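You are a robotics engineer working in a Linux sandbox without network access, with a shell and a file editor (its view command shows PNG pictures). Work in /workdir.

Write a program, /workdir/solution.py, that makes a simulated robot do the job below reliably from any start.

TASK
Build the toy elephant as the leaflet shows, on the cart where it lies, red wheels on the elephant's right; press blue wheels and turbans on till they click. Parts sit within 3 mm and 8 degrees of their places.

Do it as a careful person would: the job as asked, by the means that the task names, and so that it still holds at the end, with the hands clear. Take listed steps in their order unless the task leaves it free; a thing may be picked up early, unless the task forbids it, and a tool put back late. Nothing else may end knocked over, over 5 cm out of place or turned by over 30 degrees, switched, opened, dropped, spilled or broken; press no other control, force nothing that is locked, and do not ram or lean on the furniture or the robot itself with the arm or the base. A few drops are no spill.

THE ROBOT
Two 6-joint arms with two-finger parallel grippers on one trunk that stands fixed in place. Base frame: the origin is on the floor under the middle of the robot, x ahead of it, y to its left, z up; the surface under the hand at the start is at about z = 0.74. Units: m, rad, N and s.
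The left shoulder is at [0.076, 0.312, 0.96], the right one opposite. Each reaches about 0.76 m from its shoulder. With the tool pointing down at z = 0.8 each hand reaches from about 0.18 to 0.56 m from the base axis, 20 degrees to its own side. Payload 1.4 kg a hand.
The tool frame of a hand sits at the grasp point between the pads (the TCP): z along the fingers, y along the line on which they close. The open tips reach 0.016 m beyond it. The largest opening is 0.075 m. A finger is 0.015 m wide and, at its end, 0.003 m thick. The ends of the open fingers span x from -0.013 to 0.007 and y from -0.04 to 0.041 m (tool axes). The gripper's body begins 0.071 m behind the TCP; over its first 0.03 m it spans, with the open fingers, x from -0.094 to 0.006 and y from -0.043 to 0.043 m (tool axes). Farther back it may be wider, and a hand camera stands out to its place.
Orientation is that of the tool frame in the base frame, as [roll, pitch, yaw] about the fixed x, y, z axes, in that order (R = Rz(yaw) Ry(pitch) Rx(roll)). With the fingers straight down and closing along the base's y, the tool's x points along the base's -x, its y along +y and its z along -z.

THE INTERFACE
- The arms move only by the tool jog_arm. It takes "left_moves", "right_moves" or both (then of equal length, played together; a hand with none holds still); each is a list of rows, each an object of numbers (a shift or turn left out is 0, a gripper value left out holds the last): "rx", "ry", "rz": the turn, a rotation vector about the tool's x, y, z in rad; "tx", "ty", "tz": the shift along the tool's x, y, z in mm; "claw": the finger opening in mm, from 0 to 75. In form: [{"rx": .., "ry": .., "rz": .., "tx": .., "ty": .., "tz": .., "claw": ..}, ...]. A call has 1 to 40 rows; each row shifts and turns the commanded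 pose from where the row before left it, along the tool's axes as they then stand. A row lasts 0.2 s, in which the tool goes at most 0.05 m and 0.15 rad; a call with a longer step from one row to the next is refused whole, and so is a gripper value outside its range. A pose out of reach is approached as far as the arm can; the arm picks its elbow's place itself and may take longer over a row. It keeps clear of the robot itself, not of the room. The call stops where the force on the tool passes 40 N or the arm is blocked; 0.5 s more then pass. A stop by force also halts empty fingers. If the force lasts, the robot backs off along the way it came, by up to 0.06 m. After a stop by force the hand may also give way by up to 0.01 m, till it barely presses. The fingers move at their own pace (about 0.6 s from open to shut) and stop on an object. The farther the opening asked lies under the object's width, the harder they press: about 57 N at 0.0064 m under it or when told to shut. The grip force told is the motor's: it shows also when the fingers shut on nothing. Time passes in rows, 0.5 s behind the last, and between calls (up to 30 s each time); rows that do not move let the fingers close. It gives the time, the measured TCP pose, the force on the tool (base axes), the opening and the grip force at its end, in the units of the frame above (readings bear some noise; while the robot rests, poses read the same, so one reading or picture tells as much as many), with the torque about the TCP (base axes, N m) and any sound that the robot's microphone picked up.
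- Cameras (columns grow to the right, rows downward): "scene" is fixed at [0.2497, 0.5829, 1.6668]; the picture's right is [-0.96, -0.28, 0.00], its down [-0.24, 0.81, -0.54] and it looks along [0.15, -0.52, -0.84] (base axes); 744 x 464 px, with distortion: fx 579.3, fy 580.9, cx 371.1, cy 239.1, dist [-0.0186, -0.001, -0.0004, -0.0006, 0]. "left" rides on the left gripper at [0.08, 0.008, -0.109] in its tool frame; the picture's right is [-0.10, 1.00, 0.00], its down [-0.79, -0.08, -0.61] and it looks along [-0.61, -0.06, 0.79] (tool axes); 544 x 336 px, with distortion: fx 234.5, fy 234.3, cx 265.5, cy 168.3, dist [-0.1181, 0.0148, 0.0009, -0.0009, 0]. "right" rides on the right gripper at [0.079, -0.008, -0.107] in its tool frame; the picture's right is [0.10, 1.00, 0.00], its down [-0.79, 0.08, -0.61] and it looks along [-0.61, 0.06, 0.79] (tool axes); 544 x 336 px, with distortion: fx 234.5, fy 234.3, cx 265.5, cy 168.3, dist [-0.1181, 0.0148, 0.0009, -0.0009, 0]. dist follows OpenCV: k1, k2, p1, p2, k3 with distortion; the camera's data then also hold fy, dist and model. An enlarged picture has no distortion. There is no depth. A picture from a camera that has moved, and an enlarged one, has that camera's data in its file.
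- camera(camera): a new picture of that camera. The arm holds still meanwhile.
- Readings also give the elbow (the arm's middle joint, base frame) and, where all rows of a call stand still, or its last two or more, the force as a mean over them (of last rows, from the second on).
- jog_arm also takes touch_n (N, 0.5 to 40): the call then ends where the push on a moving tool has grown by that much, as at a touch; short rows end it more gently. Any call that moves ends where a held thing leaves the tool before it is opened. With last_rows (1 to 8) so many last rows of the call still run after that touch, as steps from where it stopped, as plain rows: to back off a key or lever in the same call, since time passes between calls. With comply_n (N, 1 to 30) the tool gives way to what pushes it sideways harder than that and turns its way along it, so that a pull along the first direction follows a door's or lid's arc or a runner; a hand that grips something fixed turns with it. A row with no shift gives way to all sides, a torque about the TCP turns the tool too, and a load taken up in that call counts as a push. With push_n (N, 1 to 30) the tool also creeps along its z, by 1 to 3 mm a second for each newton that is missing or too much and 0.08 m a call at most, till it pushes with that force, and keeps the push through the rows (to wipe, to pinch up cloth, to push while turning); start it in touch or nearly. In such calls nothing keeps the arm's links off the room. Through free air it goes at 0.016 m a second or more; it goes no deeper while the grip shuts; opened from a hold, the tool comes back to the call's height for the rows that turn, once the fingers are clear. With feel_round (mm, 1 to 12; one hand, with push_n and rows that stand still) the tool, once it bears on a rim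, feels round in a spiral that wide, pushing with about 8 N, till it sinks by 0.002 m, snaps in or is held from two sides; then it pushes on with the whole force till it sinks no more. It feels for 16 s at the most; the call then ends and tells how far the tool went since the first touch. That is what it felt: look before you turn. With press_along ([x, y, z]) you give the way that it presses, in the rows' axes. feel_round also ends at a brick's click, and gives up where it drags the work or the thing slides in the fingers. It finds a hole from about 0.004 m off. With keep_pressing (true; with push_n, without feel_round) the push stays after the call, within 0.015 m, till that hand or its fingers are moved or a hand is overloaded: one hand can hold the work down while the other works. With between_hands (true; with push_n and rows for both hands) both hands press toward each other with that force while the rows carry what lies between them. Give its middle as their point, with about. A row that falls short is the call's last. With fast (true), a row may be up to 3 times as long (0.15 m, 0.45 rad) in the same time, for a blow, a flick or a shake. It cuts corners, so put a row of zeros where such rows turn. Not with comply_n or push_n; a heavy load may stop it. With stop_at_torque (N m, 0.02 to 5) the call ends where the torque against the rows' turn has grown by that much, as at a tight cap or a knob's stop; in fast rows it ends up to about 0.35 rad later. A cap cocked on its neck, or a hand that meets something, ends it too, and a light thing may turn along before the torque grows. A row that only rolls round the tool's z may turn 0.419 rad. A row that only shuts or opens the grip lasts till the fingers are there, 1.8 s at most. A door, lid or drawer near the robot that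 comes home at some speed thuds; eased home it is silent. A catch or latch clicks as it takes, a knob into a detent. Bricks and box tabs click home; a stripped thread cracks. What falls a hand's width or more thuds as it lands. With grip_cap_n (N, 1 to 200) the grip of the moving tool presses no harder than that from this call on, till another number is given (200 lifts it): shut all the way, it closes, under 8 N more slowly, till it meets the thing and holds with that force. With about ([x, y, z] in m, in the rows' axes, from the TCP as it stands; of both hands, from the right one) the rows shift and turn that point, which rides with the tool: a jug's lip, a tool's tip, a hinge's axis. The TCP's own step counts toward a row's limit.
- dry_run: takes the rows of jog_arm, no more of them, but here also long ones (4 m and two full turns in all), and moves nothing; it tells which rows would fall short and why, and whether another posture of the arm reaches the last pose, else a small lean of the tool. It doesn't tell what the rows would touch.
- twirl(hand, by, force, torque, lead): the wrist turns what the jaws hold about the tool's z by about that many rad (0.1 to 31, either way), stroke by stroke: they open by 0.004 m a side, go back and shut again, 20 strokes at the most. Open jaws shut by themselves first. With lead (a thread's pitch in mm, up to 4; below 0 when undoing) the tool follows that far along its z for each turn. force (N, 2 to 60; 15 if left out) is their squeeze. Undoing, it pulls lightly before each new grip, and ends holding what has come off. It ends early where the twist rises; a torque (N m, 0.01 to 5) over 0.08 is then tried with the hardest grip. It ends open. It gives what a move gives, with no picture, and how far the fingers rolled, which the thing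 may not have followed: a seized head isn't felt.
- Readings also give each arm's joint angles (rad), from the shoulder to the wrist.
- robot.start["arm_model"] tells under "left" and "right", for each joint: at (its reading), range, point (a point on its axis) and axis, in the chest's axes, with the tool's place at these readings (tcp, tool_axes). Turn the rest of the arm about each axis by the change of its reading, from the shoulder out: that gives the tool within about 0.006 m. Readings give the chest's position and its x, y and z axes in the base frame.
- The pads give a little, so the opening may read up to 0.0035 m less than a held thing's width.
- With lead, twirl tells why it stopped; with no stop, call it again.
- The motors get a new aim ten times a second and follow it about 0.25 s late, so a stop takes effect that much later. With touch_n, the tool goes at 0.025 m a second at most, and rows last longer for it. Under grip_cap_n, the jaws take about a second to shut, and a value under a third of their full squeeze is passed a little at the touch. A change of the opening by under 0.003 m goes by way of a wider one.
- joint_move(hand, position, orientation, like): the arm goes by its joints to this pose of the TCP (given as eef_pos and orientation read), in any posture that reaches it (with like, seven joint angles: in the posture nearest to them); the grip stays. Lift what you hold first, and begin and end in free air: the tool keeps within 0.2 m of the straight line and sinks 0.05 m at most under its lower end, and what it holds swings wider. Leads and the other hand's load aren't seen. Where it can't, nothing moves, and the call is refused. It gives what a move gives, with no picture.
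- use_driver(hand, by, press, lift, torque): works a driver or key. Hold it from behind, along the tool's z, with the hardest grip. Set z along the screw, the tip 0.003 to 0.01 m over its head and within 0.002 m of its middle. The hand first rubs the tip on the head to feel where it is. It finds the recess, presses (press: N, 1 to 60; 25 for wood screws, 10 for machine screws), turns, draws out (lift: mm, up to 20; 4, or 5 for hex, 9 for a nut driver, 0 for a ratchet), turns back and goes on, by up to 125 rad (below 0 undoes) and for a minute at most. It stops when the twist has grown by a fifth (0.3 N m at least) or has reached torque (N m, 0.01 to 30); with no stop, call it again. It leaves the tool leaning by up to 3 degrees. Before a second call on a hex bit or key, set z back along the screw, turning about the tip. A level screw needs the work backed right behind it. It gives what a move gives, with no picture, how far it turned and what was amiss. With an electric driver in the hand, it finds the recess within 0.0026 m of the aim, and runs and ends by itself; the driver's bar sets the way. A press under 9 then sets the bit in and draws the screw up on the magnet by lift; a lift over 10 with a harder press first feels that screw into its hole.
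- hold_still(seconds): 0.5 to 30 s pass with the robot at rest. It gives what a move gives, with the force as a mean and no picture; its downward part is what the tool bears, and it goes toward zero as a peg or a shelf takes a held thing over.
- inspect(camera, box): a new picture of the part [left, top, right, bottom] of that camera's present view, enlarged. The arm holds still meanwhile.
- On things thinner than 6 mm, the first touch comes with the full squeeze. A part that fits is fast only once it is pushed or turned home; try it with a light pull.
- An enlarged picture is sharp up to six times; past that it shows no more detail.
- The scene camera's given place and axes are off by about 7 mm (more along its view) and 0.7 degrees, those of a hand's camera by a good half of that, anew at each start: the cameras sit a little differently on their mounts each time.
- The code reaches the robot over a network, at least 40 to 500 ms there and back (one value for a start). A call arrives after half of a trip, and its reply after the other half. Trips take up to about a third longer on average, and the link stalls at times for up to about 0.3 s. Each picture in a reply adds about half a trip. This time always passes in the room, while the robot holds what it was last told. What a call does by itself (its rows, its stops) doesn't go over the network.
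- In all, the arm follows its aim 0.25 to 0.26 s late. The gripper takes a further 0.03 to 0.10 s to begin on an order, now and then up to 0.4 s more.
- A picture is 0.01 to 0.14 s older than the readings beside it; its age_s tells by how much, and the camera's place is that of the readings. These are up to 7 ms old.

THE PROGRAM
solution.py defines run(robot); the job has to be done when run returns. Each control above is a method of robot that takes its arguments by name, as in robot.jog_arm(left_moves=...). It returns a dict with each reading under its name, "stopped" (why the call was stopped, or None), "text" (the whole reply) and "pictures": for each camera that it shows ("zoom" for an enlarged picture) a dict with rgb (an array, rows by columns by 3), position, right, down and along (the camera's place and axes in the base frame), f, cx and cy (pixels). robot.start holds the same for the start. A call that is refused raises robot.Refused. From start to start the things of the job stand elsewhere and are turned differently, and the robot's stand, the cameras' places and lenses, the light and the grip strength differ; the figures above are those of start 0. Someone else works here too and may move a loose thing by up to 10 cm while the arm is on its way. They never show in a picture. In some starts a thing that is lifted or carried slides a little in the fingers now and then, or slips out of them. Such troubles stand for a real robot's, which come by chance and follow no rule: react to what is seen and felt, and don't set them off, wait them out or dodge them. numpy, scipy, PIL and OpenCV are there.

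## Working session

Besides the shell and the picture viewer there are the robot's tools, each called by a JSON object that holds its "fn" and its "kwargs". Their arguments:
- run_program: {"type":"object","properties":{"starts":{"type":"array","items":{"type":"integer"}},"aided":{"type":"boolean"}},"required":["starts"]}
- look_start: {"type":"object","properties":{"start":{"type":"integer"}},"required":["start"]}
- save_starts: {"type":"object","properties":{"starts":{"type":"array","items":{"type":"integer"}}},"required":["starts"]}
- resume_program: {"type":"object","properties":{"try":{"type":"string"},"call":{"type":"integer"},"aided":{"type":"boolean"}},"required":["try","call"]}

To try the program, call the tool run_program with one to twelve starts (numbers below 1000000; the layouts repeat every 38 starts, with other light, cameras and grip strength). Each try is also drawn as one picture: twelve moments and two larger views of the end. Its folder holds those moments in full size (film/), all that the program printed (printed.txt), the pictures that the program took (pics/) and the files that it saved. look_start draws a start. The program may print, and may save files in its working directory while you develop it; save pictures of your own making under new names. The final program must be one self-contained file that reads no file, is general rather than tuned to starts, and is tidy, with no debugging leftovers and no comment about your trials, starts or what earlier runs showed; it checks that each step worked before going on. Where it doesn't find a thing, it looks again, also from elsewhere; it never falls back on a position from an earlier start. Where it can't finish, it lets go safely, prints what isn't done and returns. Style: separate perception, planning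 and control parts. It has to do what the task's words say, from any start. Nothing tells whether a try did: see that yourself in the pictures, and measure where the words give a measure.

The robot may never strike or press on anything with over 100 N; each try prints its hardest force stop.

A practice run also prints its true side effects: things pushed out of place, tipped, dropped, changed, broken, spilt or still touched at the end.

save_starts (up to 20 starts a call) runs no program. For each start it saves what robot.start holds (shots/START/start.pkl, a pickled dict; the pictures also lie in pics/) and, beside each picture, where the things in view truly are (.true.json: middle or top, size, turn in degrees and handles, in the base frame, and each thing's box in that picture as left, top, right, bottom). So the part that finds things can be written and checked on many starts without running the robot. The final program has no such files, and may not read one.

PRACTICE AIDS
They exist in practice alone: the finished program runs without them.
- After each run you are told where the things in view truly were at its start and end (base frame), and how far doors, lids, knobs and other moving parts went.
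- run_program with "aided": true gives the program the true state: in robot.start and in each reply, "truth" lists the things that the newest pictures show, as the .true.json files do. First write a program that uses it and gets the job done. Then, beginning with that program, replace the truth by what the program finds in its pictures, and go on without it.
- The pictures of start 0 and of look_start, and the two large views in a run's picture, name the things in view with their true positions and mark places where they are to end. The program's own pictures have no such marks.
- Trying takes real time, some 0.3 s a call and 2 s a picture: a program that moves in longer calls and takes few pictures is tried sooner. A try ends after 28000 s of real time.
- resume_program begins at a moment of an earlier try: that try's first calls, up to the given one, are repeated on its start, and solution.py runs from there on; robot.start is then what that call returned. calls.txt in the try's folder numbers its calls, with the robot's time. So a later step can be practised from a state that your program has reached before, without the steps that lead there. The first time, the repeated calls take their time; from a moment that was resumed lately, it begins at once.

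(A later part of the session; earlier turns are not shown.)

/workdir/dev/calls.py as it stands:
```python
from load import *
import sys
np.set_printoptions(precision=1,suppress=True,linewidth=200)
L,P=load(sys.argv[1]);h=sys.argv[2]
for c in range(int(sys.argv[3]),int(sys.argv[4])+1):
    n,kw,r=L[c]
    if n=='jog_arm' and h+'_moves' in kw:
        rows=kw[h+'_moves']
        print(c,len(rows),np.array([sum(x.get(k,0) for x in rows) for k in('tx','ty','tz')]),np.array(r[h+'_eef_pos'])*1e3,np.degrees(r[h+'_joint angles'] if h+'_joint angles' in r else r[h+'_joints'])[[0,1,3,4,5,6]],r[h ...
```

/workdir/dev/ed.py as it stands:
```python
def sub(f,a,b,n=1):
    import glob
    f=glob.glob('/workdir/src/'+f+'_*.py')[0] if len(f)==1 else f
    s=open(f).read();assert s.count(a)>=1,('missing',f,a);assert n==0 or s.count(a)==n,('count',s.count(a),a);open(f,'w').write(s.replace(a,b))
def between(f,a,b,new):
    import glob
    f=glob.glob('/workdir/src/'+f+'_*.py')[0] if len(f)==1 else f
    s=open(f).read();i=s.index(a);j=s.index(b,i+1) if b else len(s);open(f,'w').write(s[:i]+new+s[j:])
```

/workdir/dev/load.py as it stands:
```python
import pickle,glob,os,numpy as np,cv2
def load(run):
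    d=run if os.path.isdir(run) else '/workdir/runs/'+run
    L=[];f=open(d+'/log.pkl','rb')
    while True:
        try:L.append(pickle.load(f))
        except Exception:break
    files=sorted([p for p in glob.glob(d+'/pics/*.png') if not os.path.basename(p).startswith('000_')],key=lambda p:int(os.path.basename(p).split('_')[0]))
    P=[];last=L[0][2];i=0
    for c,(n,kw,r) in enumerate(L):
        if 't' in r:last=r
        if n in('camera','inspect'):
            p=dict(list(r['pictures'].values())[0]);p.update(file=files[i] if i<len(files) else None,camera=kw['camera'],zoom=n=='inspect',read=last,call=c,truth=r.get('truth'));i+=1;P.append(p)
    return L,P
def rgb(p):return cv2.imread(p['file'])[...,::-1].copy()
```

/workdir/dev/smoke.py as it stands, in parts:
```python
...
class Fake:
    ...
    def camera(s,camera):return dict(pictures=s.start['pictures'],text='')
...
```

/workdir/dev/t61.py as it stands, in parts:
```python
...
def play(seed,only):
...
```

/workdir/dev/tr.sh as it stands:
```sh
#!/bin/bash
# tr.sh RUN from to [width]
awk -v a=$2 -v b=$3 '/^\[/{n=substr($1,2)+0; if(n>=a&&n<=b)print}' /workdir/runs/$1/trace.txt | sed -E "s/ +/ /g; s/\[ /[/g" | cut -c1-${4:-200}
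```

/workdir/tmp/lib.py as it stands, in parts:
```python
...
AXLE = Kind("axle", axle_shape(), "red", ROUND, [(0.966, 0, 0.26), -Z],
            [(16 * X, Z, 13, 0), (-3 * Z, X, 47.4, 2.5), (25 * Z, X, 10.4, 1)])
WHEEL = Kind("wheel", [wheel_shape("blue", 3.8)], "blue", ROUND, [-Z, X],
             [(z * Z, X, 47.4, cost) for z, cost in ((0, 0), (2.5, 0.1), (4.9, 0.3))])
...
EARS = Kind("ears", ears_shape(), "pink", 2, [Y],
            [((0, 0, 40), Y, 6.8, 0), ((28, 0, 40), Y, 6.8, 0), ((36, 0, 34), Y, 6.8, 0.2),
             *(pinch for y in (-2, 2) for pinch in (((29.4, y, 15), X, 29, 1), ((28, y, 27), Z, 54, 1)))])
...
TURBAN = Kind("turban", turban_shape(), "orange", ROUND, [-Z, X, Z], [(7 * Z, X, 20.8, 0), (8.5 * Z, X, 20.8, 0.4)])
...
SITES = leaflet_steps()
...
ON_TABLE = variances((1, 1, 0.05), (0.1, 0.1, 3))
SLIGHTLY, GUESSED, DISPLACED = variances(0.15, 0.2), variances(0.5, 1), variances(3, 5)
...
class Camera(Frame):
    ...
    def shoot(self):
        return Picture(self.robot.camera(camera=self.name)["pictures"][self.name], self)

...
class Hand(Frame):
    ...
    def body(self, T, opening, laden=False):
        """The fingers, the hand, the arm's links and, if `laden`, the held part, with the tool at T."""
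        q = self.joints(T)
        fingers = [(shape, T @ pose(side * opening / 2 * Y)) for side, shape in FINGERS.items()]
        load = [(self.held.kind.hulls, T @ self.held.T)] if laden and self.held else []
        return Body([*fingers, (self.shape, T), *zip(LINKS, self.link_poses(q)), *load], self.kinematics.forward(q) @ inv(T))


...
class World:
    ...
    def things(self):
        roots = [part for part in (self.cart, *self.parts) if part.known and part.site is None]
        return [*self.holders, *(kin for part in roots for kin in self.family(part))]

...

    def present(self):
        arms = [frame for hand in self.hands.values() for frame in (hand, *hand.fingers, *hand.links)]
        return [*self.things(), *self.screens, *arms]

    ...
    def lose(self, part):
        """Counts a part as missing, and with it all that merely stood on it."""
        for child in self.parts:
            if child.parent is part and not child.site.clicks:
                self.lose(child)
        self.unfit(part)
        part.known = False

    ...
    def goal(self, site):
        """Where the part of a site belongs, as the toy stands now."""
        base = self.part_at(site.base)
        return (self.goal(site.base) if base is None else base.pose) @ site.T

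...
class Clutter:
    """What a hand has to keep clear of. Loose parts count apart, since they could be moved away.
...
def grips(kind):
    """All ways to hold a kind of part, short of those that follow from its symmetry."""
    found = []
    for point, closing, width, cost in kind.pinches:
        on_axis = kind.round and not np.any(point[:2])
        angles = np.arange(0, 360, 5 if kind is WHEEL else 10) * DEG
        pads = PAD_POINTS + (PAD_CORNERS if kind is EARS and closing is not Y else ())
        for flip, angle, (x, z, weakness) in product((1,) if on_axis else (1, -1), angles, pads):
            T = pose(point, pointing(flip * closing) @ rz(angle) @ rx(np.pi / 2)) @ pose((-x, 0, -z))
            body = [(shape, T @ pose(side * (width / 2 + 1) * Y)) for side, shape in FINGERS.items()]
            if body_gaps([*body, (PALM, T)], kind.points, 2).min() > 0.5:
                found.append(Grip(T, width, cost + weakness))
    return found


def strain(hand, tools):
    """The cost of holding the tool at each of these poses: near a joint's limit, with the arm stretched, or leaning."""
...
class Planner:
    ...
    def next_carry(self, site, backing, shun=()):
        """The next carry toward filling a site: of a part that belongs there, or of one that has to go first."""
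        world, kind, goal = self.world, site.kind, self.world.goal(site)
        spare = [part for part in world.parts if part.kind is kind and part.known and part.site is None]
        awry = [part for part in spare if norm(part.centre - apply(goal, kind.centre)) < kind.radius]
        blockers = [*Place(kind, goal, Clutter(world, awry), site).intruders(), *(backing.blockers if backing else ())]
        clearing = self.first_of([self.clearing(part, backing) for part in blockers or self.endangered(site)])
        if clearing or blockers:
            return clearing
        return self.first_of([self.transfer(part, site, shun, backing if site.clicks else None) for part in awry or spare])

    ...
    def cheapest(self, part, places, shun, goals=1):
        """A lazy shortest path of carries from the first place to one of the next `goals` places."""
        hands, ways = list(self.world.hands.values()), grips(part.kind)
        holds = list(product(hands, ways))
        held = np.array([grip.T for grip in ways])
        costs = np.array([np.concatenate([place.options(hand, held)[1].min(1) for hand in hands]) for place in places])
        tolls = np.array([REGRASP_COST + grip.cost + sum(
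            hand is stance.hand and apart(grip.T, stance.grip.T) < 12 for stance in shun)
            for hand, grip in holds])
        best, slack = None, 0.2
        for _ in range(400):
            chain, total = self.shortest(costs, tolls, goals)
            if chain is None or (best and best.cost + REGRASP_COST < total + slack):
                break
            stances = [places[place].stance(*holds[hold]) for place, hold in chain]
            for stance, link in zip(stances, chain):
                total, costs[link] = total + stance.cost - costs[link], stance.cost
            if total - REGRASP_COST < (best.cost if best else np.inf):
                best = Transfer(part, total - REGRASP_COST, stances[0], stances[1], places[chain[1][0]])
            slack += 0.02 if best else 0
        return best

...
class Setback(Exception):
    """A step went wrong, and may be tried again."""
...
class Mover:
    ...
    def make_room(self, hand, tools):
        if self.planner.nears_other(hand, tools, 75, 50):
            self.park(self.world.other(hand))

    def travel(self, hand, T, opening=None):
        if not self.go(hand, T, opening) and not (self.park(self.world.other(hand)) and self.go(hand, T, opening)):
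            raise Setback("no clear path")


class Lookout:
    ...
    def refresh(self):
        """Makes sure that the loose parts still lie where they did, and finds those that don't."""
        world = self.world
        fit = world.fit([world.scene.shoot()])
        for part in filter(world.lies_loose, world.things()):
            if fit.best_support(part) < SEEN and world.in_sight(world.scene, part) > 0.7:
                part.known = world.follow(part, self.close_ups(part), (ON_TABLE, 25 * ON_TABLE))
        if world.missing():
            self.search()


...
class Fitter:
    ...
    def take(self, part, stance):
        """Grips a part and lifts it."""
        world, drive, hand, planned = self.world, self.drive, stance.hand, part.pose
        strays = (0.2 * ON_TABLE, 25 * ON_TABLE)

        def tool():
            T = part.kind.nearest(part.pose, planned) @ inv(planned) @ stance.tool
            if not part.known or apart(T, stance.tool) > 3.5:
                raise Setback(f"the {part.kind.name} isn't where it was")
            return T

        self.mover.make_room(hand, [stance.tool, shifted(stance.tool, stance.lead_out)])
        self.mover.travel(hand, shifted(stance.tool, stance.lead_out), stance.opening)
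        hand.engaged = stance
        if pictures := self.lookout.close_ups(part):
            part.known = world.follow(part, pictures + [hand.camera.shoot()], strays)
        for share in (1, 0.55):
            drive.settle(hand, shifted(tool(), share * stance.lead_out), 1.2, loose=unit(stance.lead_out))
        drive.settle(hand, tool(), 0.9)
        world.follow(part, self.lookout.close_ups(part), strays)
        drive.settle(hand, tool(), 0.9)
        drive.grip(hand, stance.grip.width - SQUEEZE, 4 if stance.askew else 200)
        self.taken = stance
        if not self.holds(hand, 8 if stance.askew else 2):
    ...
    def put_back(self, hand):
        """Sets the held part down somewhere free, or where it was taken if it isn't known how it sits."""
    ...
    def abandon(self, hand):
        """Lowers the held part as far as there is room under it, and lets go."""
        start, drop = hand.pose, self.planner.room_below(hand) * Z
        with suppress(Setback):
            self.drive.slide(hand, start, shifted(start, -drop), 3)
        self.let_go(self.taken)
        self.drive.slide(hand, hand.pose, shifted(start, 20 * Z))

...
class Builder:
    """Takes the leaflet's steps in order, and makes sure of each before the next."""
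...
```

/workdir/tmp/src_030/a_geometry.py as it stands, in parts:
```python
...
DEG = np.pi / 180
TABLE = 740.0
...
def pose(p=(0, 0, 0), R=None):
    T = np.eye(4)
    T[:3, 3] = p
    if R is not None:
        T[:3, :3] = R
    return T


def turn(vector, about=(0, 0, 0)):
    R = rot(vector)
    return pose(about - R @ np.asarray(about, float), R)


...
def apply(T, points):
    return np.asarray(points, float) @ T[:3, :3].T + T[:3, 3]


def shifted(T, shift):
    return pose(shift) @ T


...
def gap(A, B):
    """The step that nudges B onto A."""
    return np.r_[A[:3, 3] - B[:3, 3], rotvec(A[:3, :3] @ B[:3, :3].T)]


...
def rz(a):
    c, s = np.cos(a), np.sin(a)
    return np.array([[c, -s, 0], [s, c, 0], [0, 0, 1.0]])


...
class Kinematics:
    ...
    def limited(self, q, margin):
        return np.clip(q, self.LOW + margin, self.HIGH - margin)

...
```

```bash
cd /workdir; cat > tmp/e.py <<'E'
from ed import *
sub('c','''(25 * Z, X, 10.4, 1)])''','''*((z * Z, X, 10.4, 1) for z in (25, 40, 62))])''')
sub('g','''5 if kind is WHEEL else 10''','''5 if kind in (WHEEL, TURBAN) else 10''')
sub('g','''for _ in range(400):''','''for _ in range(2000):''')
E
PYTHONPATH=dev python tmp/e.py; cd dev; cat > t63.py <<'E'
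from t61 import *
A,B=[0,1,2,3,4,6,7],[4,8,9,10,11,12,13,14]
for s in map(int,sys.argv[1:]):play(s,[5] if s<100 else A if s<200 else B)
E
(python t63.py 251 252 211 227 243 2 > ../tmp/b.txt 2>&1 &); python t63.py 102 112 127 120 136 111 116 132; cat ../tmp/b.txt
```

```text
102 axle 1 [383. 130.] [ 67. 218.] 11s sea:l0.5w34(0,0) axl:l7.6w10(-60,45) axl:l0.6w13(21,0)
112 axle 1 [433.  80.] [-188.  220.] 21s sad:l0.3w39(10,10) axl:l0.4w13(0,0) axl:r8.7w10(70,-35) axl:l1.5w13(56,10)
127 axle 1 [383. 180.] [-147.   63.] 28s axl:l0.4w13(0,0) ele:l0.0w28(0,0) axl:l8.5w10(-60,45) axl:l0.5w13(-15,0)
120 saddle 1 [433.  80.] [ 58. 131.] 25s sad:l13.1w54(50,-40) sad:l6.1w54(-30,60) sad:l0.2w39(20,20)
136 axle 1 [433.  80.] [-171.   96.] 36s axl:l0.4w13(0,0) sea:l0.4w34(0,0) gua:r0.0w18(0,0) axl:r10.5w10(70,-35) axl:l3.4w47(25,42)
111 axle 1 [383.  80.] [-36. 113.] 15s axl:l8.4w10(-60,45) axl:l0.6w13(21,0)
116 axle 1 [533. 130.] [  2. 104.] 6s ele:l3.5w9(40,40) axl:l9.0w10(70,-35) axl:l1.0w13(15,30)
132 axle 1 [533.  80.] [-183.   16.] 12s sea:l0.4w34(10,10) axl:l0.4w13(5,5) sad:l1.4w54(30,30) axl:l8.5w10(-60,45) axl:l1.4w13(-15,30)
251 turban 2 [483. 130.] [ 48. -83.] 12s **FAIL**
252 turban 2 [383. 130.] [-88. -86.] 15s **FAIL**
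211 turban 2 [433.  80.] [-136. -114.] 23s tur:r2.7w21(35,35) **FAIL**
227 turban 2 [383. 130.] [ 145. -131.] 34s tur:l1.9w21(25,25) **FAIL**
243 turban 2 [433. -20.] [ 31. -75.] 39s tur:r3.0w21(45,45) **FAIL**
2 ears 0 [383. 130.] [-140.    1.] 15s **FAIL**
```

```bash
cd /workdir; cat > tmp/e.py <<'E'
from ed import *
sub('j','''        strays = (0.2 * ON_TABLE, 25 * ON_TABLE)
''','''        strays = (0.2 * ON_TABLE, 25 * ON_TABLE)
''')
sub('j','''pictures + [hand.camera.shoot()], strays)''','''pictures + [hand.camera.shoot()], (*strays, DISPLACED))''')
sub('i','''        """Makes sure that the loose parts still lie''','''        """Makes sure that the spare parts still lie''')
sub('i','''        for part in filter(world.lies_loose, world.things()):
            if fit''','''        for part in world.spares():
            if fit''')
sub('i','''(ON_TABLE, 25 * ON_TABLE))
        if world.missing''','''(ON_TABLE, 25 * ON_TABLE, DISPLACED))
        if world.missing''')
sub('f','''    def present(self):''','''    def spares(self):
        return [part for part in self.parts if part.known and part.parent is self.bench]

    def present(self):''')
sub('g','''[part for part in world.parts if part.kind is kind and part.known and part.site is None]''','''[part for part in world.spares() if part.kind is kind]''')
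E
PYTHONPATH=dev python tmp/e.py; cat src/e_belief.py | sed -n '/^class Fit/,/^class Belief/p'; cat src/h_control.py
```

```text
class Fit:
    def __init__(self, x, P, views):
        self.x, self.P, self.views = x, P, views

    def outlines(self, *frames):
        return [o for frame, o, _ in self.views if frame in frames]

    def count(self, *frames):
        return sum(len(o.points) for o in self.outlines(*frames))

    def tally(self, frame):
        """The number and the share of the frame's edge points that the pictures bear out, faint or clear."""
        borne_out = sum(o.weights.sum() for o in self.outlines(frame))
        return borne_out, borne_out / max(self.count(frame), 1)

    def support(self, *frames):
        """The share of these frames' predicted edges that the pictures bear out."""
        return sum(o.support * len(o.points) for o in self.outlines(*frames)) / max(self.count(*frames), 1)

    def accord(self, *frames):
        """Like the support, but each picture has its say, and one that dissents weighs heavily."""
        says = [(len(o.points) / (len(o.points) + 30), o.support) for o in self.outlines(*frames)]
        return sum(say * np.sqrt(support) for say, support in says) / max(sum(say for say, _ in says), 0.01)

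    def refutes(self, frame):
        return self.count(frame) > 40 and self.support(frame) < 0.25

    def best_support(self, frame):
        """The support in the one picture that bears the frame out best."""
        return max((o.support / (1 + 5 / len(o.points)) for o in self.outlines(frame)), default=0)


# ======================================================================
# Control: the soft arms, moved by the belief
# ======================================================================

class Setback(Exception):
    """A step went wrong, and may be tried again."""


class Arm:
    """Turns joint targets into rows. Rows only shift the motors' aim, so that aim is tracked here.

    The aim leads the joints by their friction and by what they give under a load, and the tool by a learnt offset.
    """

    STIFFNESS = np.array([80, 80, 80, 10, 10, 10]) * 1e3
    FRICTION, LOAD_FRICTION = np.array([0.15, 0.11, 0.15, 0.22, 0.26, 0.24]) * DEG, 0.027 * DEG
    REVERSAL, MOST_OFFSET = 0.25 * DEG, np.repeat([25, 4 * DEG], 3)

    def __init__(self, hand, reply):
        self.hand, self.kinematics = hand, hand.kinematics
        self.sense, self.give = np.zeros(6), np.zeros(6)
        self.read(reply)
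        self.restart()

    def read(self, reply):
        self.q = self.latest = self.kinematics.inverse(tool_reading(reply, self.hand.name))
        self.urge = np.zeros(6)
        self.hand.read(self.q, self.sense, 1000 * reply[self.hand.name + "_gripper_width"])

    def restart(self):
        """Takes the aim from where the arm is."""
        self.aim, self.expected = self.kinematics.forward(self.q + self.give), self.q
        self.offset, self.lessons = np.zeros(6), 0

    def learn(self, gain, blocked=(0, 0, 0)):
        """Adds a share of the last move's miss to the offset, except along a direction that may be blocked."""
        self.lessons += 1
        miss = gap(self.kinematics.forward(self.expected), self.kinematics.forward(self.q))
        miss[:3] -= np.multiply(blocked, miss[:3] @ blocked)
        self.offset = np.clip(self.offset + max(gain, 0.8 / self.lessons) * miss, -self.MOST_OFFSET, self.MOST_OFFSET)

    def give_under(self, q, force):
        """How far the joints give when the tool bears the held part and pushes with this force."""
        wrench, part = np.r_[force, 0.0, 0.0, 0.0], self.hand.held
        if part:
            lever = self.kinematics.forward(q)[:3, :3] @ apply(part.T, part.kind.centre)
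            wrench += part.kind.weight * np.r_[Z, np.cross(lever, Z)]
        return wrench @ self.kinematics.jacobian(q) / self.STIFFNESS

    def rows(self, targets, force=(0, 0, 0)):
        """Rows through these joint targets, while the tool's push changes evenly to `force`.

        The robot rounds each row to 0.1 mm and 0.01 degrees.
        """
        targets = self.kinematics.limited(np.array(targets), 0.005)
        gives = np.linspace(self.give, self.give_under(targets[-1], force), len(targets) + 1)
        friction = self.FRICTION + self.LOAD_FRICTION * np.abs(self.kinematics.gravity(targets[-1]))
        rows = []
        for q, self.give in zip(targets, gives[1:]):
            self.sense, self.urge = np.clip([self.sense, self.urge] + (q - self.latest) / self.REVERSAL, -1, 1)
            self.expected = self.latest = q
            aim = self.kinematics.forward(self.kinematics.limited(q + friction * self.urge + self.give, 0.002))
            start, step = self.aim, gap(nudged(aim, self.offset), self.aim)
            count = int(max(norm(step[:3]) / 45, norm(step[3:]) / 0.14)) + 1
            for share in np.arange(1, count + 1) / count:
                local = inv(self.aim) @ nudged(start, share * step)
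                shift, spin = local[:3, 3].round(1), (rotvec(local[:3, :3]) / DEG).round(2) * DEG
                self.aim = self.aim @ pose(shift, rot(spin))
                rows.append(dict(zip(("tx", "ty", "tz", "rx", "ry", "rz"), map(float, (*shift, *spin)))))
        return rows


class Drive:
    """Moves the hands to true poses, and listens for clicks."""

    def __init__(self, robot, world):
        self.robot, self.reply, self.clicks = robot, robot.start, 0
        self.arms = {hand: Arm(hand, robot.start) for hand in world.hands.values()}

    def play(self, moves, **options):
        """Plays {hand: rows} together."""
        length = max(map(len, moves.values()))
        for first in range(0, length, 40):
            rows = {hand.name + "_moves": (rows + [{}] * (length - len(rows)))[first:first + 40]
                    for hand, rows in moves.items()}
            try:
                reply = self.reply = self.robot.jog_arm(**rows, **options)
            except self.robot.Refused as refusal:
                reply = dict(self.reply, heard=None, stopped=f"a move was refused ({refusal})")
            self.clicks += any(sound in str(reply.get("heard")) for sound in ("click", "snap"))
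            for arm in self.arms.values():
                arm.read(reply)
            if reply["stopped"] or "out of reach" in reply["text"]:
                self.recover(moves, reply["stopped"])
                raise Setback(reply["stopped"] or "the arm fell short")

    def recover(self, moving, stopped):
        """Finds the aims again after rows were cut short. A stop ends the push of both arms."""
        for hand, arm in self.arms.items():
            if stopped:
                emptied = hand in moving and "left the tool" in stopped
                arm.give = np.zeros(6) if emptied else arm.give_under(arm.q, 0 * Z)
            if stopped or hand in moving:
                arm.restart()

    def run(self, hand, path):
        """Runs along joint angles through free air, slowly at both ends."""
        arm = self.arms[hand]
        corners = np.array([arm.expected, *path])
        marks = np.cumsum([0] + [arm.kinematics.sweep(a, b) + 1e-6 for a, b in pairwise(corners)])
        stops = [0]
        while stops[-1] < marks[-1]:
            stops.append(stops[-1] + min(6 + 0.5 * stops[-1], 4 + 0.3 * (marks[-1] - stops[-1]), 30 if hand.held else 45))
        targets = np.column_stack([np.interp(stops[1:], marks, angles) for angles in corners.T])
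        self.play({hand: arm.rows(targets) + [{}]})
        arm.learn(0.15)

    def slide(self, hand, start, end, pace=5):
        """Moves along a straight line, by `pace` in each row."""
        step = gap(end, start)
        shares = evenly(0, 1, pace / (norm(step[:3]) + 60 * norm(step[3:]) + 1e-6))[1:]
        self.play({hand: self.arms[hand].rows([hand.exact_joints(nudged(start, share * step)) for share in shares])})

    def settle(self, hand, T, tolerance, point=(0, 0, 7), loose=(0, 0, 0)):
        """Goes to a pose in free air till a point of the tool is within tolerance, or thrice that along `loose`.

        Every move scatters a little, so the tolerance grows from one try to the next.
        """
        arm = self.arms[hand]
        offset = arm.offset
        for attempt in range(10):
            miss = apply(T, point) - apply(hand.pose, point)
            if norm(miss) > (4 + 14 * 0.7 ** attempt if attempt else 80):
                arm.offset = offset
                raise Setback("the hand doesn't get to its pose")
            close = norm(miss - np.multiply(loose, miss @ loose) * 2 / 3) < (1 + 0.2 * attempt) * tolerance
            if close and norm(gap(T, hand.pose)[3:]) < DEG:
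                return
            self.slide(hand, hand.pose, T)
            arm.learn(0.3)

    def push(self, pushes, rows=3):
        """Holds each hand at a pose while it pushes with a force: {hand: (pose, force)}."""
        self.play({hand: self.arms[hand].rows([hand.exact_joints(T)] * rows, force) for hand, (T, force) in pushes.items()})

    def relax(self, *hands):
        """Lets the hands rest where they are, pushing on nothing."""
        rows = 2 + int(max(np.abs(self.arms[hand].give).max() for hand in hands) / 0.03)
        self.push({hand: (hand.pose, (0, 0, 0)) for hand in hands}, rows)

    def grip(self, hand, opening, force=200):
        self.play({hand: [{"claw": float(np.clip(opening, 0, 75))}, {}]}, grip_cap_n=force)
```

```bash
cd /workdir; dev/tr.sh 029_start81 88 111 200; echo; cd dev; python calls.py 029_start81 left 98 111 | cut -c1-170; cd ..; for a in "025_start16 645 667" "026_start43 745 766" "029_start42 798 819"; do set -- $a; echo == $1; dev/tr.sh $1 $2 $3 190 | grep -v "route"| tail -12; done
```

```text
[90] follow -> axle True l0.86x160 r0.66x47 s0.79x131 l0.88x160 / l0.88x160 r0.65x45 s0.81x124 l0.88x160 err[-4.4 0.8 -0.2] sd[0.1, 0.11, 0.14]
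[97] follow -> axle True l0.90x160 r0.93x15 s0.83x40 / l0.90x160 r0.92x17 s0.84x37 err[-4.3 1. 0.6] sd[0.14, 0.14, 0.17]
[97] inspect -> front axle 0.10 [-0.3 -0.1 0.1] [0.3 0. 0.7]
[97] ADVANCE rear axle t=207 real=212 cpu=22
[100] follow -> guard True l0.85x86 s0.81x93 / l0.85x86 s0.79x93 err[-5.7 0.6 -0.2] sd[0.16, 0.17, 0.1]
[103] follow -> guard True r0.83x99 l0.84x78 s0.81x96 / r0.84x98 l0.84x77 s0.85x94 err[-5.3 0.1 -0.3] sd[0.12, 0.13, 0.08]
[103] next_carry rear axle <left c0.6 z[0.0, -0.54, -0.84] x[-1. -0. 0.] at[508.5 83.9 779.9] o0> .
[103] next_carry -> <turban 7.4 to [398.1 -285.6 740. ]>
[103] take turban <right c6.1 z[-0.04, 0.17, -0.98] x[-0.3 1. 0.2] at[502.3 -14.9 759.7] o39>
[103] route -> right [0. 0. 0.] [0. 21.2 -21.2]
[109] follow -> turban True r0.91x48 r0.94x21 / r0.91x50 r0.94x21 err[-2.2 2.5 -0.1] sd[0.15, 0.16, 0.1]
[110] ## Setback at the rear axle: the hand doesn't get to its pose

111 2 [ 0.  -0.2  1.5] [350.   98.8 781.2] [ 18.5  32.2 120.4  12.9  59.1  20.8] [0.1, 1.4, -0.3] 0.0 []
== 025_start16
[645] follow -> parasol True r0.81x156 l0.80x88 s0.68x160 / r0.82x152 l0.80x91 s0.67x160 err[3.3 1. -0. ] sd[0.12, 0.18, 0.13] inhand[71.8 0.2 5.9][-1.0, -0.001, -0.001] w54.3
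[647] settle -> None 14.5 d=13.8 lat[0. 0.4 -0. ] F[1.1 0.6 -0.7]
[650] feed -> True 0.0 d=-0.2 lat[-0.7 -0.1 -0. ] F[-0.3 -0.1 1. ]
[651] settle -> None -0.2 d=-0.1 lat[-0.3 -0.4 0. ] F[-1.6 -1.3 0.3]
[657] follow -> parasol True r0.56x160 l0.85x130 s0.63x160 / r0.55x160 l0.84x132 s0.62x160 err[2.8 1.4 -0.3] sd[0.16, 0.21, 0.13]
[659] view -> left True [-167.4 60.5 176.8]
[662] follow -> parasol True l0.87x151 s0.74x160 l0.79x107 / l0.84x149 s0.74x160 l0.79x109 err[2.8 1.4 -0.3] sd[0.19, 0.19, 0.16]
[664] view -> right True [33.1 -175.8 178.4]
[666] follow -> parasol True r0.75x160 r0.80x118 / r0.74x160 r0.80x119 err[2.7 1.2 -0.2] sd[0.16, 0.29, 0.22]
[666] inspect -> parasol 1.01 [-0.1 -0.3 0.2] [-3.7 -0.2 -0. ]
[666] ## Setback at the parasol: it doesn't sit in its place
== 026_start43
[745] settle -> None 14.5 d=14.3 lat[0.4 -0.3 0. ] F[2.3 1.6 -2.4]
[748] feed -> True 0.0 d=-0.7 lat[-0.2 0.4 -0. ] F[0.5 0.9 0.1]
[748] settle -> None -0.7 d=-0.7 lat[-0.2 0.4 -0. ] F[0.5 0.9 0.1]
[754] follow -> parasol True r0.70x160 l0.82x135 s0.77x160 / r0.69x160 l0.82x135 s0.78x160 err[1.8 5.7 -0.8] sd[0.15, 0.18, 0.13]
[756] view -> left True [-167.5 61.9 177.7]
[759] follow -> parasol True l0.82x150 s0.80x160 l0.75x106 / l0.79x148 s0.79x160 l0.77x105 err[1.7 5.9 -0.8] sd[0.18, 0.2, 0.16]
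[762] view -> right True [30.5 -176.9 179.2]
[765] follow -> parasol True r0.87x160 s0.76x160 r0.79x109 / r0.86x160 s0.77x160 r0.78x108 err[1.8 6. -0.6] sd[0.13, 0.23, 0.12]
[765] inspect -> parasol 0.95 [-0.3 0.3 0. ] [2.5 2.6 -0. ]
[765] ## Setback at the parasol: it doesn't sit in its place
== 029_start42
[799] stir -> None 0.0 d=-0.2 lat[-0.7 -3.7 -0. ] F[0.5 1.1 0.7]
[799] feed -> True 0.0 d=-0.2 lat[-0.7 -3.7 -0. ] F[0.5 1.1 0.7]
[802] settle -> None -0.2 d=0.7 lat[0.3 -0.7 0. ] F[0. -1. -0.1]
[808] follow -> parasol True r0.68x154 l0.80x158 s0.62x96 / r0.68x151 l0.77x159 s0.63x97 err[2.2 3.9 -0.5] sd[0.17, 0.24, 0.14]
[810] view -> left True [-32.5 174.9 179.6]
[813] follow -> parasol True l0.86x160 s0.85x160 l0.78x124 / l0.86x160 s0.85x160 l0.79x125 err[1.9 4. -0.4] sd[0.14, 0.25, 0.18]
[815] view -> right True [-135.9 -115.6 180.8]
[818] follow -> parasol True r0.81x157 s0.78x160 r0.72x114 / r0.80x155 s0.79x160 r0.75x108 err[1.8 4.1 -0.4] sd[0.15, 0.17, 0.13]
[818] inspect -> parasol 0.87 [0.4 -0.2 0.3] [2.3 1. 0. ]
[818] ## Setback at the parasol: it doesn't sit in its place
```

```bash
cd /workdir/dev; python calls.py 029_start81 right 100 113 | cut -c1-170; cd ..; dev/tr.sh 029_start81 111 135 200 | grep -v "axle T"; dev/tr.sh 026_start43 88 96 200
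```

```text
104 12 [-18.6 -13.6 133.4] [510.6 -44.5 799.9] [22.7 69.5 38.4 74.6 83.5 97.3] [1.1, -0.3, 1.2] 0.0749 []
105 2 [0 0 0] [510.5 -44.6 799.7] [22.7 69.6 38.2 74.7 83.5 97.3] [-0.1, -0.5, 0.7] 0.0388 []
106 1 [ 2.7 -0.2 -2.8] [508.7 -43.2 798.9] [22.9 69.3 39.  74.3 83.5 97.4] [2.0, 0.0, 0.7] 0.0388 []
107 7 [17.4  6.6 25.7] [507.  -23.5 780. ] [25.  75.8 30.3 77.1 83.5 99.5] [-6.0, -2.7, 0.7] 0.0388 []
110 3 [-15.3 -39.7  55.7] [500.  -26.9 767.4] [24.6 79.2 26.8 80.2 82.3 99.6] [5.2, -0.1, 9.9] 0.0392 []
111 2 [  8.2  17.8 -40.2] [501.8 -25.8 766.7] [24.2 80.  25.6 80.4 81.1 99.8] [4.3, 1.7, 1.6] 0.0392 []
112 2 [0 0 0] [496.6 -29.1 767.2] [24.3 77.8 29.9 79.2 81.6 99.8] [-6.5, -3.6, 0.8] 0.0441 []
113 3 [ -0.4   1.1 -22.7] [500.7 -29.7 784.7] [24.  75.8 29.9 80.  81.5 99.7] [-0.6, -0.7, -0.2] 0.0441 []
[116] inspect -> front axle 0.08 [-0.1 -0.1 0.2] [0.3 0. 0.6]
[116] ADVANCE rear axle t=247 real=255 cpu=30
[118] follow -> guard True s0.82x93 / s0.84x93 err[-4.1 3.5 -0.5] sd[0.18, 0.17, 0.11]
[119] follow -> guard True s0.82x96 / s0.82x96 err[-3.5 3.1 -0.5] sd[0.17, 0.16, 0.09]
[119] next_carry rear axle <left c0.5 z[0.0, -0.53, -0.84] x[-1. -0. 0.] at[510.4 86.9 779.9] o0> .
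[119] next_carry -> <rider 0.0 to [399.7 -296.8 739.7]>
[119] take rider <right c0.0 z[-0.0, 0.0, -1.0] x[0.5 -0.9 -0. ] at[472.7 -160.8 764.8] o36>
[124] follow -> rider True r0.87x102 s0.90x84 r0.78x60 / r0.87x102 s0.89x84 r0.80x60 err[-3.7 3.2 -0.5] sd[0.12, 0.12, 0.07]
[134] follow -> rider True r0.81x112 s0.89x41 / r0.84x112 s0.89x47 err[-3.5 3.5 -0.7] sd[0.14, 0.14, 0.07]
[89] follow -> turban True s0.87x129 / s0.88x129 err[5.2 3.5 0.2] sd[0.17, 0.31, 0.11]
[89] next_carry rear axle <left c0.5 z[0.01, -0.54, -0.84] x[-1. -0. 0.] at[513.8 90.2 780. ] o0> .
[89] next_carry -> <turban 6.9 to [265.4 -3.3 740.3]>
[89] take turban <right c5.6 z[-0.05, 0.17, -0.98] x[-0.3 0.9 0.2] at[509.2 -9.3 761.4] o39>
[89] route -> right [0. 0. 0.] [0. 17. -17.]
[94] follow -> turban True r0.94x48 r0.94x18 / r0.91x49 r0.92x21 err[5.3 6.8 0.1] sd[0.15, 0.17, 0.1]
[95] ## Setback at the rear axle: the hand doesn't get to its pose
```

```bash
cd /workdir; sed -n '/^class Kinematics/,$p' src/a_geometry.py; grep -h "take \|insert \|set_down" runs/0*/trace.txt | sed -E 's/.*(take [a-z]+|insert|set_down) <(left|right) c([0-9.]+).*>(.*)/\3 \1 \4/' | awk '$1>2.6' | sort -rn | head -40 | tr '\n' ';'
```

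```text
class Kinematics:
    """Closed-form kinematics of one arm; six joint angles, as read without the idle third one."""

    LOW = np.array([-2.583, -1.535, 0.5, -1.535, 0.035, -2.059])
    HIGH = np.array([3.019, 2.059, 3.054, 1.535, 3.106, 2.059])
    UPPER, FORE, FORE_BEND = 264.0, np.hypot(245, 60), np.arctan2(60, 245)
    WRIST, REACH, OFFSET = 74.0, 166.3, 44.0
    FLANGE = np.array([[0, 0, 1.0], [0, 1, 0], [-1, 0, 0]])

    def __init__(self, hand):
        self.side = SIDE[hand]
        self.base = np.array([60.0, 300 * self.side, 960])

    def chain(self, q):
        """Tool pose, a point on each joint's axis, and the axes."""
        s = self.side
        R1 = rz(-s * q[0])
        shoulder = self.base + 20 * R1[:, 0]
        elbow = shoulder + self.UPPER * (R1 @ ry(q[1]))[:, 2]
        pitch = q[1] + q[2] - np.pi / 2
        fore = elbow + self.FORE * (R1 @ ry(pitch - self.FORE_BEND))[:, 0]
        R4 = R1 @ ry(pitch + q[3])
        wrist = fore + self.WRIST * R4[:, 0]
        R = R4 @ rz(s * (q[4] - np.pi / 2)) @ rx(-s * q[5]) @ self.FLANGE
        T = pose(wrist + self.REACH * R[:, 2] + self.OFFSET * R[:, 0], R)
        points = np.array([self.base, shoulder, elbow, fore, wrist, wrist])
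        axes = np.array([-s * Z, R1[:, 1], R1[:, 1], R1[:, 1], s * R4[:, 2], -s * R[:, 2]])
        return T, points, axes

    def forward(self, q):
        return self.chain(q)[0]

    def jacobian(self, q):
        T, points, axes = self.chain(q)
        return np.vstack([np.cross(axes, T[:3, 3] - points).T, axes.T])

    def gravity(self, q):
        """The torque (N m) that the arm's own weight puts on each joint."""
        T, points, axes = self.chain(q)
        centres = np.array([points[1:3].mean(0), points[2:4].mean(0), *(points[4] + np.outer((0, 35, 85), T[:3, 2]))])
        weights = np.outer((1.47, 0.98, 0.47, 0.4, 0.5), -9.81e-3 * Z)
        return np.array([axes[j] @ np.cross(centres - points[j], weights)[max(j - 1, 0):].sum(0) for j in range(6)])

    def inverse(self, T):
        """Joint angles for one tool pose or many; the arm comes out straight where a pose is too far."""
        s = self.side
        w = T[..., :3, 3] - self.REACH * T[..., :3, 2] - self.OFFSET * T[..., :3, 0] - self.base
        yaw = np.arctan2(w[..., 1], w[..., 0])
        cos, sin = np.cos(yaw)[..., None], np.sin(yaw)[..., None]
        ahead, aside = cos * T[..., 0, :3] + sin * T[..., 1, :3], cos * T[..., 1, :3] - sin * T[..., 0, :3]
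        pitch = np.arctan2(-T[..., 2, 2], ahead[..., 2])
        swing = np.arcsin(np.clip(aside[..., 2], -1, 1))
        roll = np.arctan2(aside[..., 0], aside[..., 1])
        r = np.hypot(w[..., 0], w[..., 1]) - 20 - self.WRIST * np.cos(pitch)
        h = w[..., 2] + self.WRIST * np.sin(pitch)
        bend = np.arccos(np.clip((r * r + h * h - self.UPPER ** 2 - self.FORE ** 2) / (2 * self.UPPER * self.FORE), -1, 1))
        shoulder = np.arctan2(r, h) - np.arctan2(self.FORE * np.sin(bend), self.UPPER + self.FORE * np.cos(bend))
        elbow = bend + self.FORE_BEND
        wrist = wrap(pitch - shoulder - elbow + np.pi / 2)
        return np.stack([-s * yaw, shoulder, elbow, wrist, np.pi / 2 + s * swing, -s * roll], -1)

    def margin(self, q):
        """How far the joints stay inside their ranges; below 0 the pose is out of reach."""
        return np.minimum(q - self.LOW, self.HIGH - q).min(-1)

    def limited(self, q, margin):
        return np.clip(q, self.LOW + margin, self.HIGH - margin)

    def sweep(self, q, other):
        """About how far the fastest point of the hand travels between two sets of joint angles."""
        motion = self.jacobian((q + other) / 2) @ (other - q)
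        return norm(motion[:3]) + 140 * norm(motion[3:])
7.1 take ears ;6.8 take ears ;6.1 take turban ;5.9 take ears ;5.7 take ears ;5.7 take ears ;5.6 take turban ;4.7 take ears ;4.6 insert  parasol;4.6 insert  parasol;4.4 take ears ;4.4 insert  parasol;4.4 insert  parasol;4.4 insert ;4.3 take ears ;4.3 take ears ;4.3 insert  parasol;4.3 insert ;4.2 take ears ;3.7 take turban ;3.6 take ears ;3.6 insert ;3.3 take elephant ;3.3 insert ;3.2 insert  parasol;3.1 insert  parasol;3.1 insert  parasol;3.1 insert ;3.0 take saddle ;3.0 take saddle ;2.8 insert  parasol;2.7 take wheel ;2.7 take wheel ;
```

```bash
cd /workdir; cat > tmp/e.py <<'E'
from ed import *
sub('a','''    def limited(self, q, margin):
        return np.clip(q, self.LOW + margin, self.HIGH - margin)
''','''    def limited(self, q, margin, stretched=False):
        """Keeps joint angles inside their ranges. The elbow's ends short of a straight arm, unless `stretched`."""
        return np.clip(q, self.LOW + margin - stretched * np.eye(6)[2], self.HIGH - margin)
''')
sub('h','''limited(np.array(targets), 0.005)''','''limited(np.array(targets), 0.005, stretched=True)''')
sub('h','''limited(q + friction * self.urge + self.give, 0.002))''','''limited(q + friction * self.urge + self.give, 0.002, stretched=True))''')
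E
PYTHONPATH=dev python tmp/e.py
cat > dev/stage2.py <<'E'
# practice only: lays some parts down tilted on a free bit of table, so that they lie over, and forgets them
_carry=Builder.carry
def _carry2(b,site,backing):
    w,f=b.world,b.fitter
    if not hasattr(b,'rng'):
        b.rng=np.random.default_rng(int(1e4*b.drive.robot.start['left_eef_pos'][0]));b.todo=[SITES[i] for i in [5,10,*b.rng.choice([1,3,4,6,7,9,14],3,replace=False)]]
    if site not in b.todo:return _carry(b,site,backing)
    t=b.planner.next_carry(site,backing)
    if t is None or t.part.kind is not site.kind:return _carry(b,site,backing)
    b.todo.remove(site);f.take(t.part,t.take);h,p=t.take.hand,t.part;cl=Clutter(w,[p]);a,g=p.centre,w.goal(site)[:3,3]
    tree=cKDTree(cl.points[:,:2])
    for i in range(6000):
        s=a+b.rng.uniform(0,1)*(g-a)+b.rng.normal(0,50+i/60,3)
        if s[0]<290 or tree.query(s[:2])[0]<p.kind.radius+12:continue
        want=(125 if p.kind is TURBAN else 50 if p.kind is EARS else 80)*(1-i/9000)
        s[2]=TABLE+75+p.kind.radius;T=shifted(turn(b.rng.uniform(-2,2)*Z,p.centre)@turn(want*DEG*(rz(b.rng.uniform(0,7))@X),p.centre)@h.pose,s-p.centre)
        low=apply(T@p.T,p.points)[:,2].min()-w.bench.pose[2,3]
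        if max(strain(h,T),strain(h,shifted(T,-(low-25)*Z)))<6 and cl.gap(h.body(T,h.opening,laden=True),12)>=12 and cl.gap(h.body(shifted(T,-(low-(45 if p.kind is TURBAN else 20))*Z),h.opening,laden=True),5)>=5:break
    else:
        f.put_back(h);return
    b.mover.make_room(h,[T]);b.mover.travel(h,T);f.abandon(h);w.lose(p);f.taken=None;b.setbacks[site]-=1
    raise Setback(f'STAGED {want:.0f}')
Builder.carry=_carry2
MOST_SETBACKS=3
E
grep -n "import" src/a_geometry.py; python dev/build.py dev/stage2.py; timeout 550 python dev/smoke.py 3 2>&1 | tail -12
```

```text
7:from collections import Counter
8:from contextlib import suppress
9:from functools import cache, cached_property, reduce
10:from itertools import islice, pairwise, product
12:import cv2
13:import numpy as np
14:from scipy.sparse.csgraph import dijkstra
15:from scipy.spatial import ConvexHull, cKDTree
16:from scipy.spatial.transform import Rotation
[301] ## Setback at the elephant: STAGED 79
[432] ## Setback at the ears: STAGED 43
[526] ## Setback at the saddle: STAGED 79
[825] ## Setback at the rear turban: STAGED 78
[1114] ## Setback at the front guard: STAGED 80
[1207] ## The elephant is built.
182s
```

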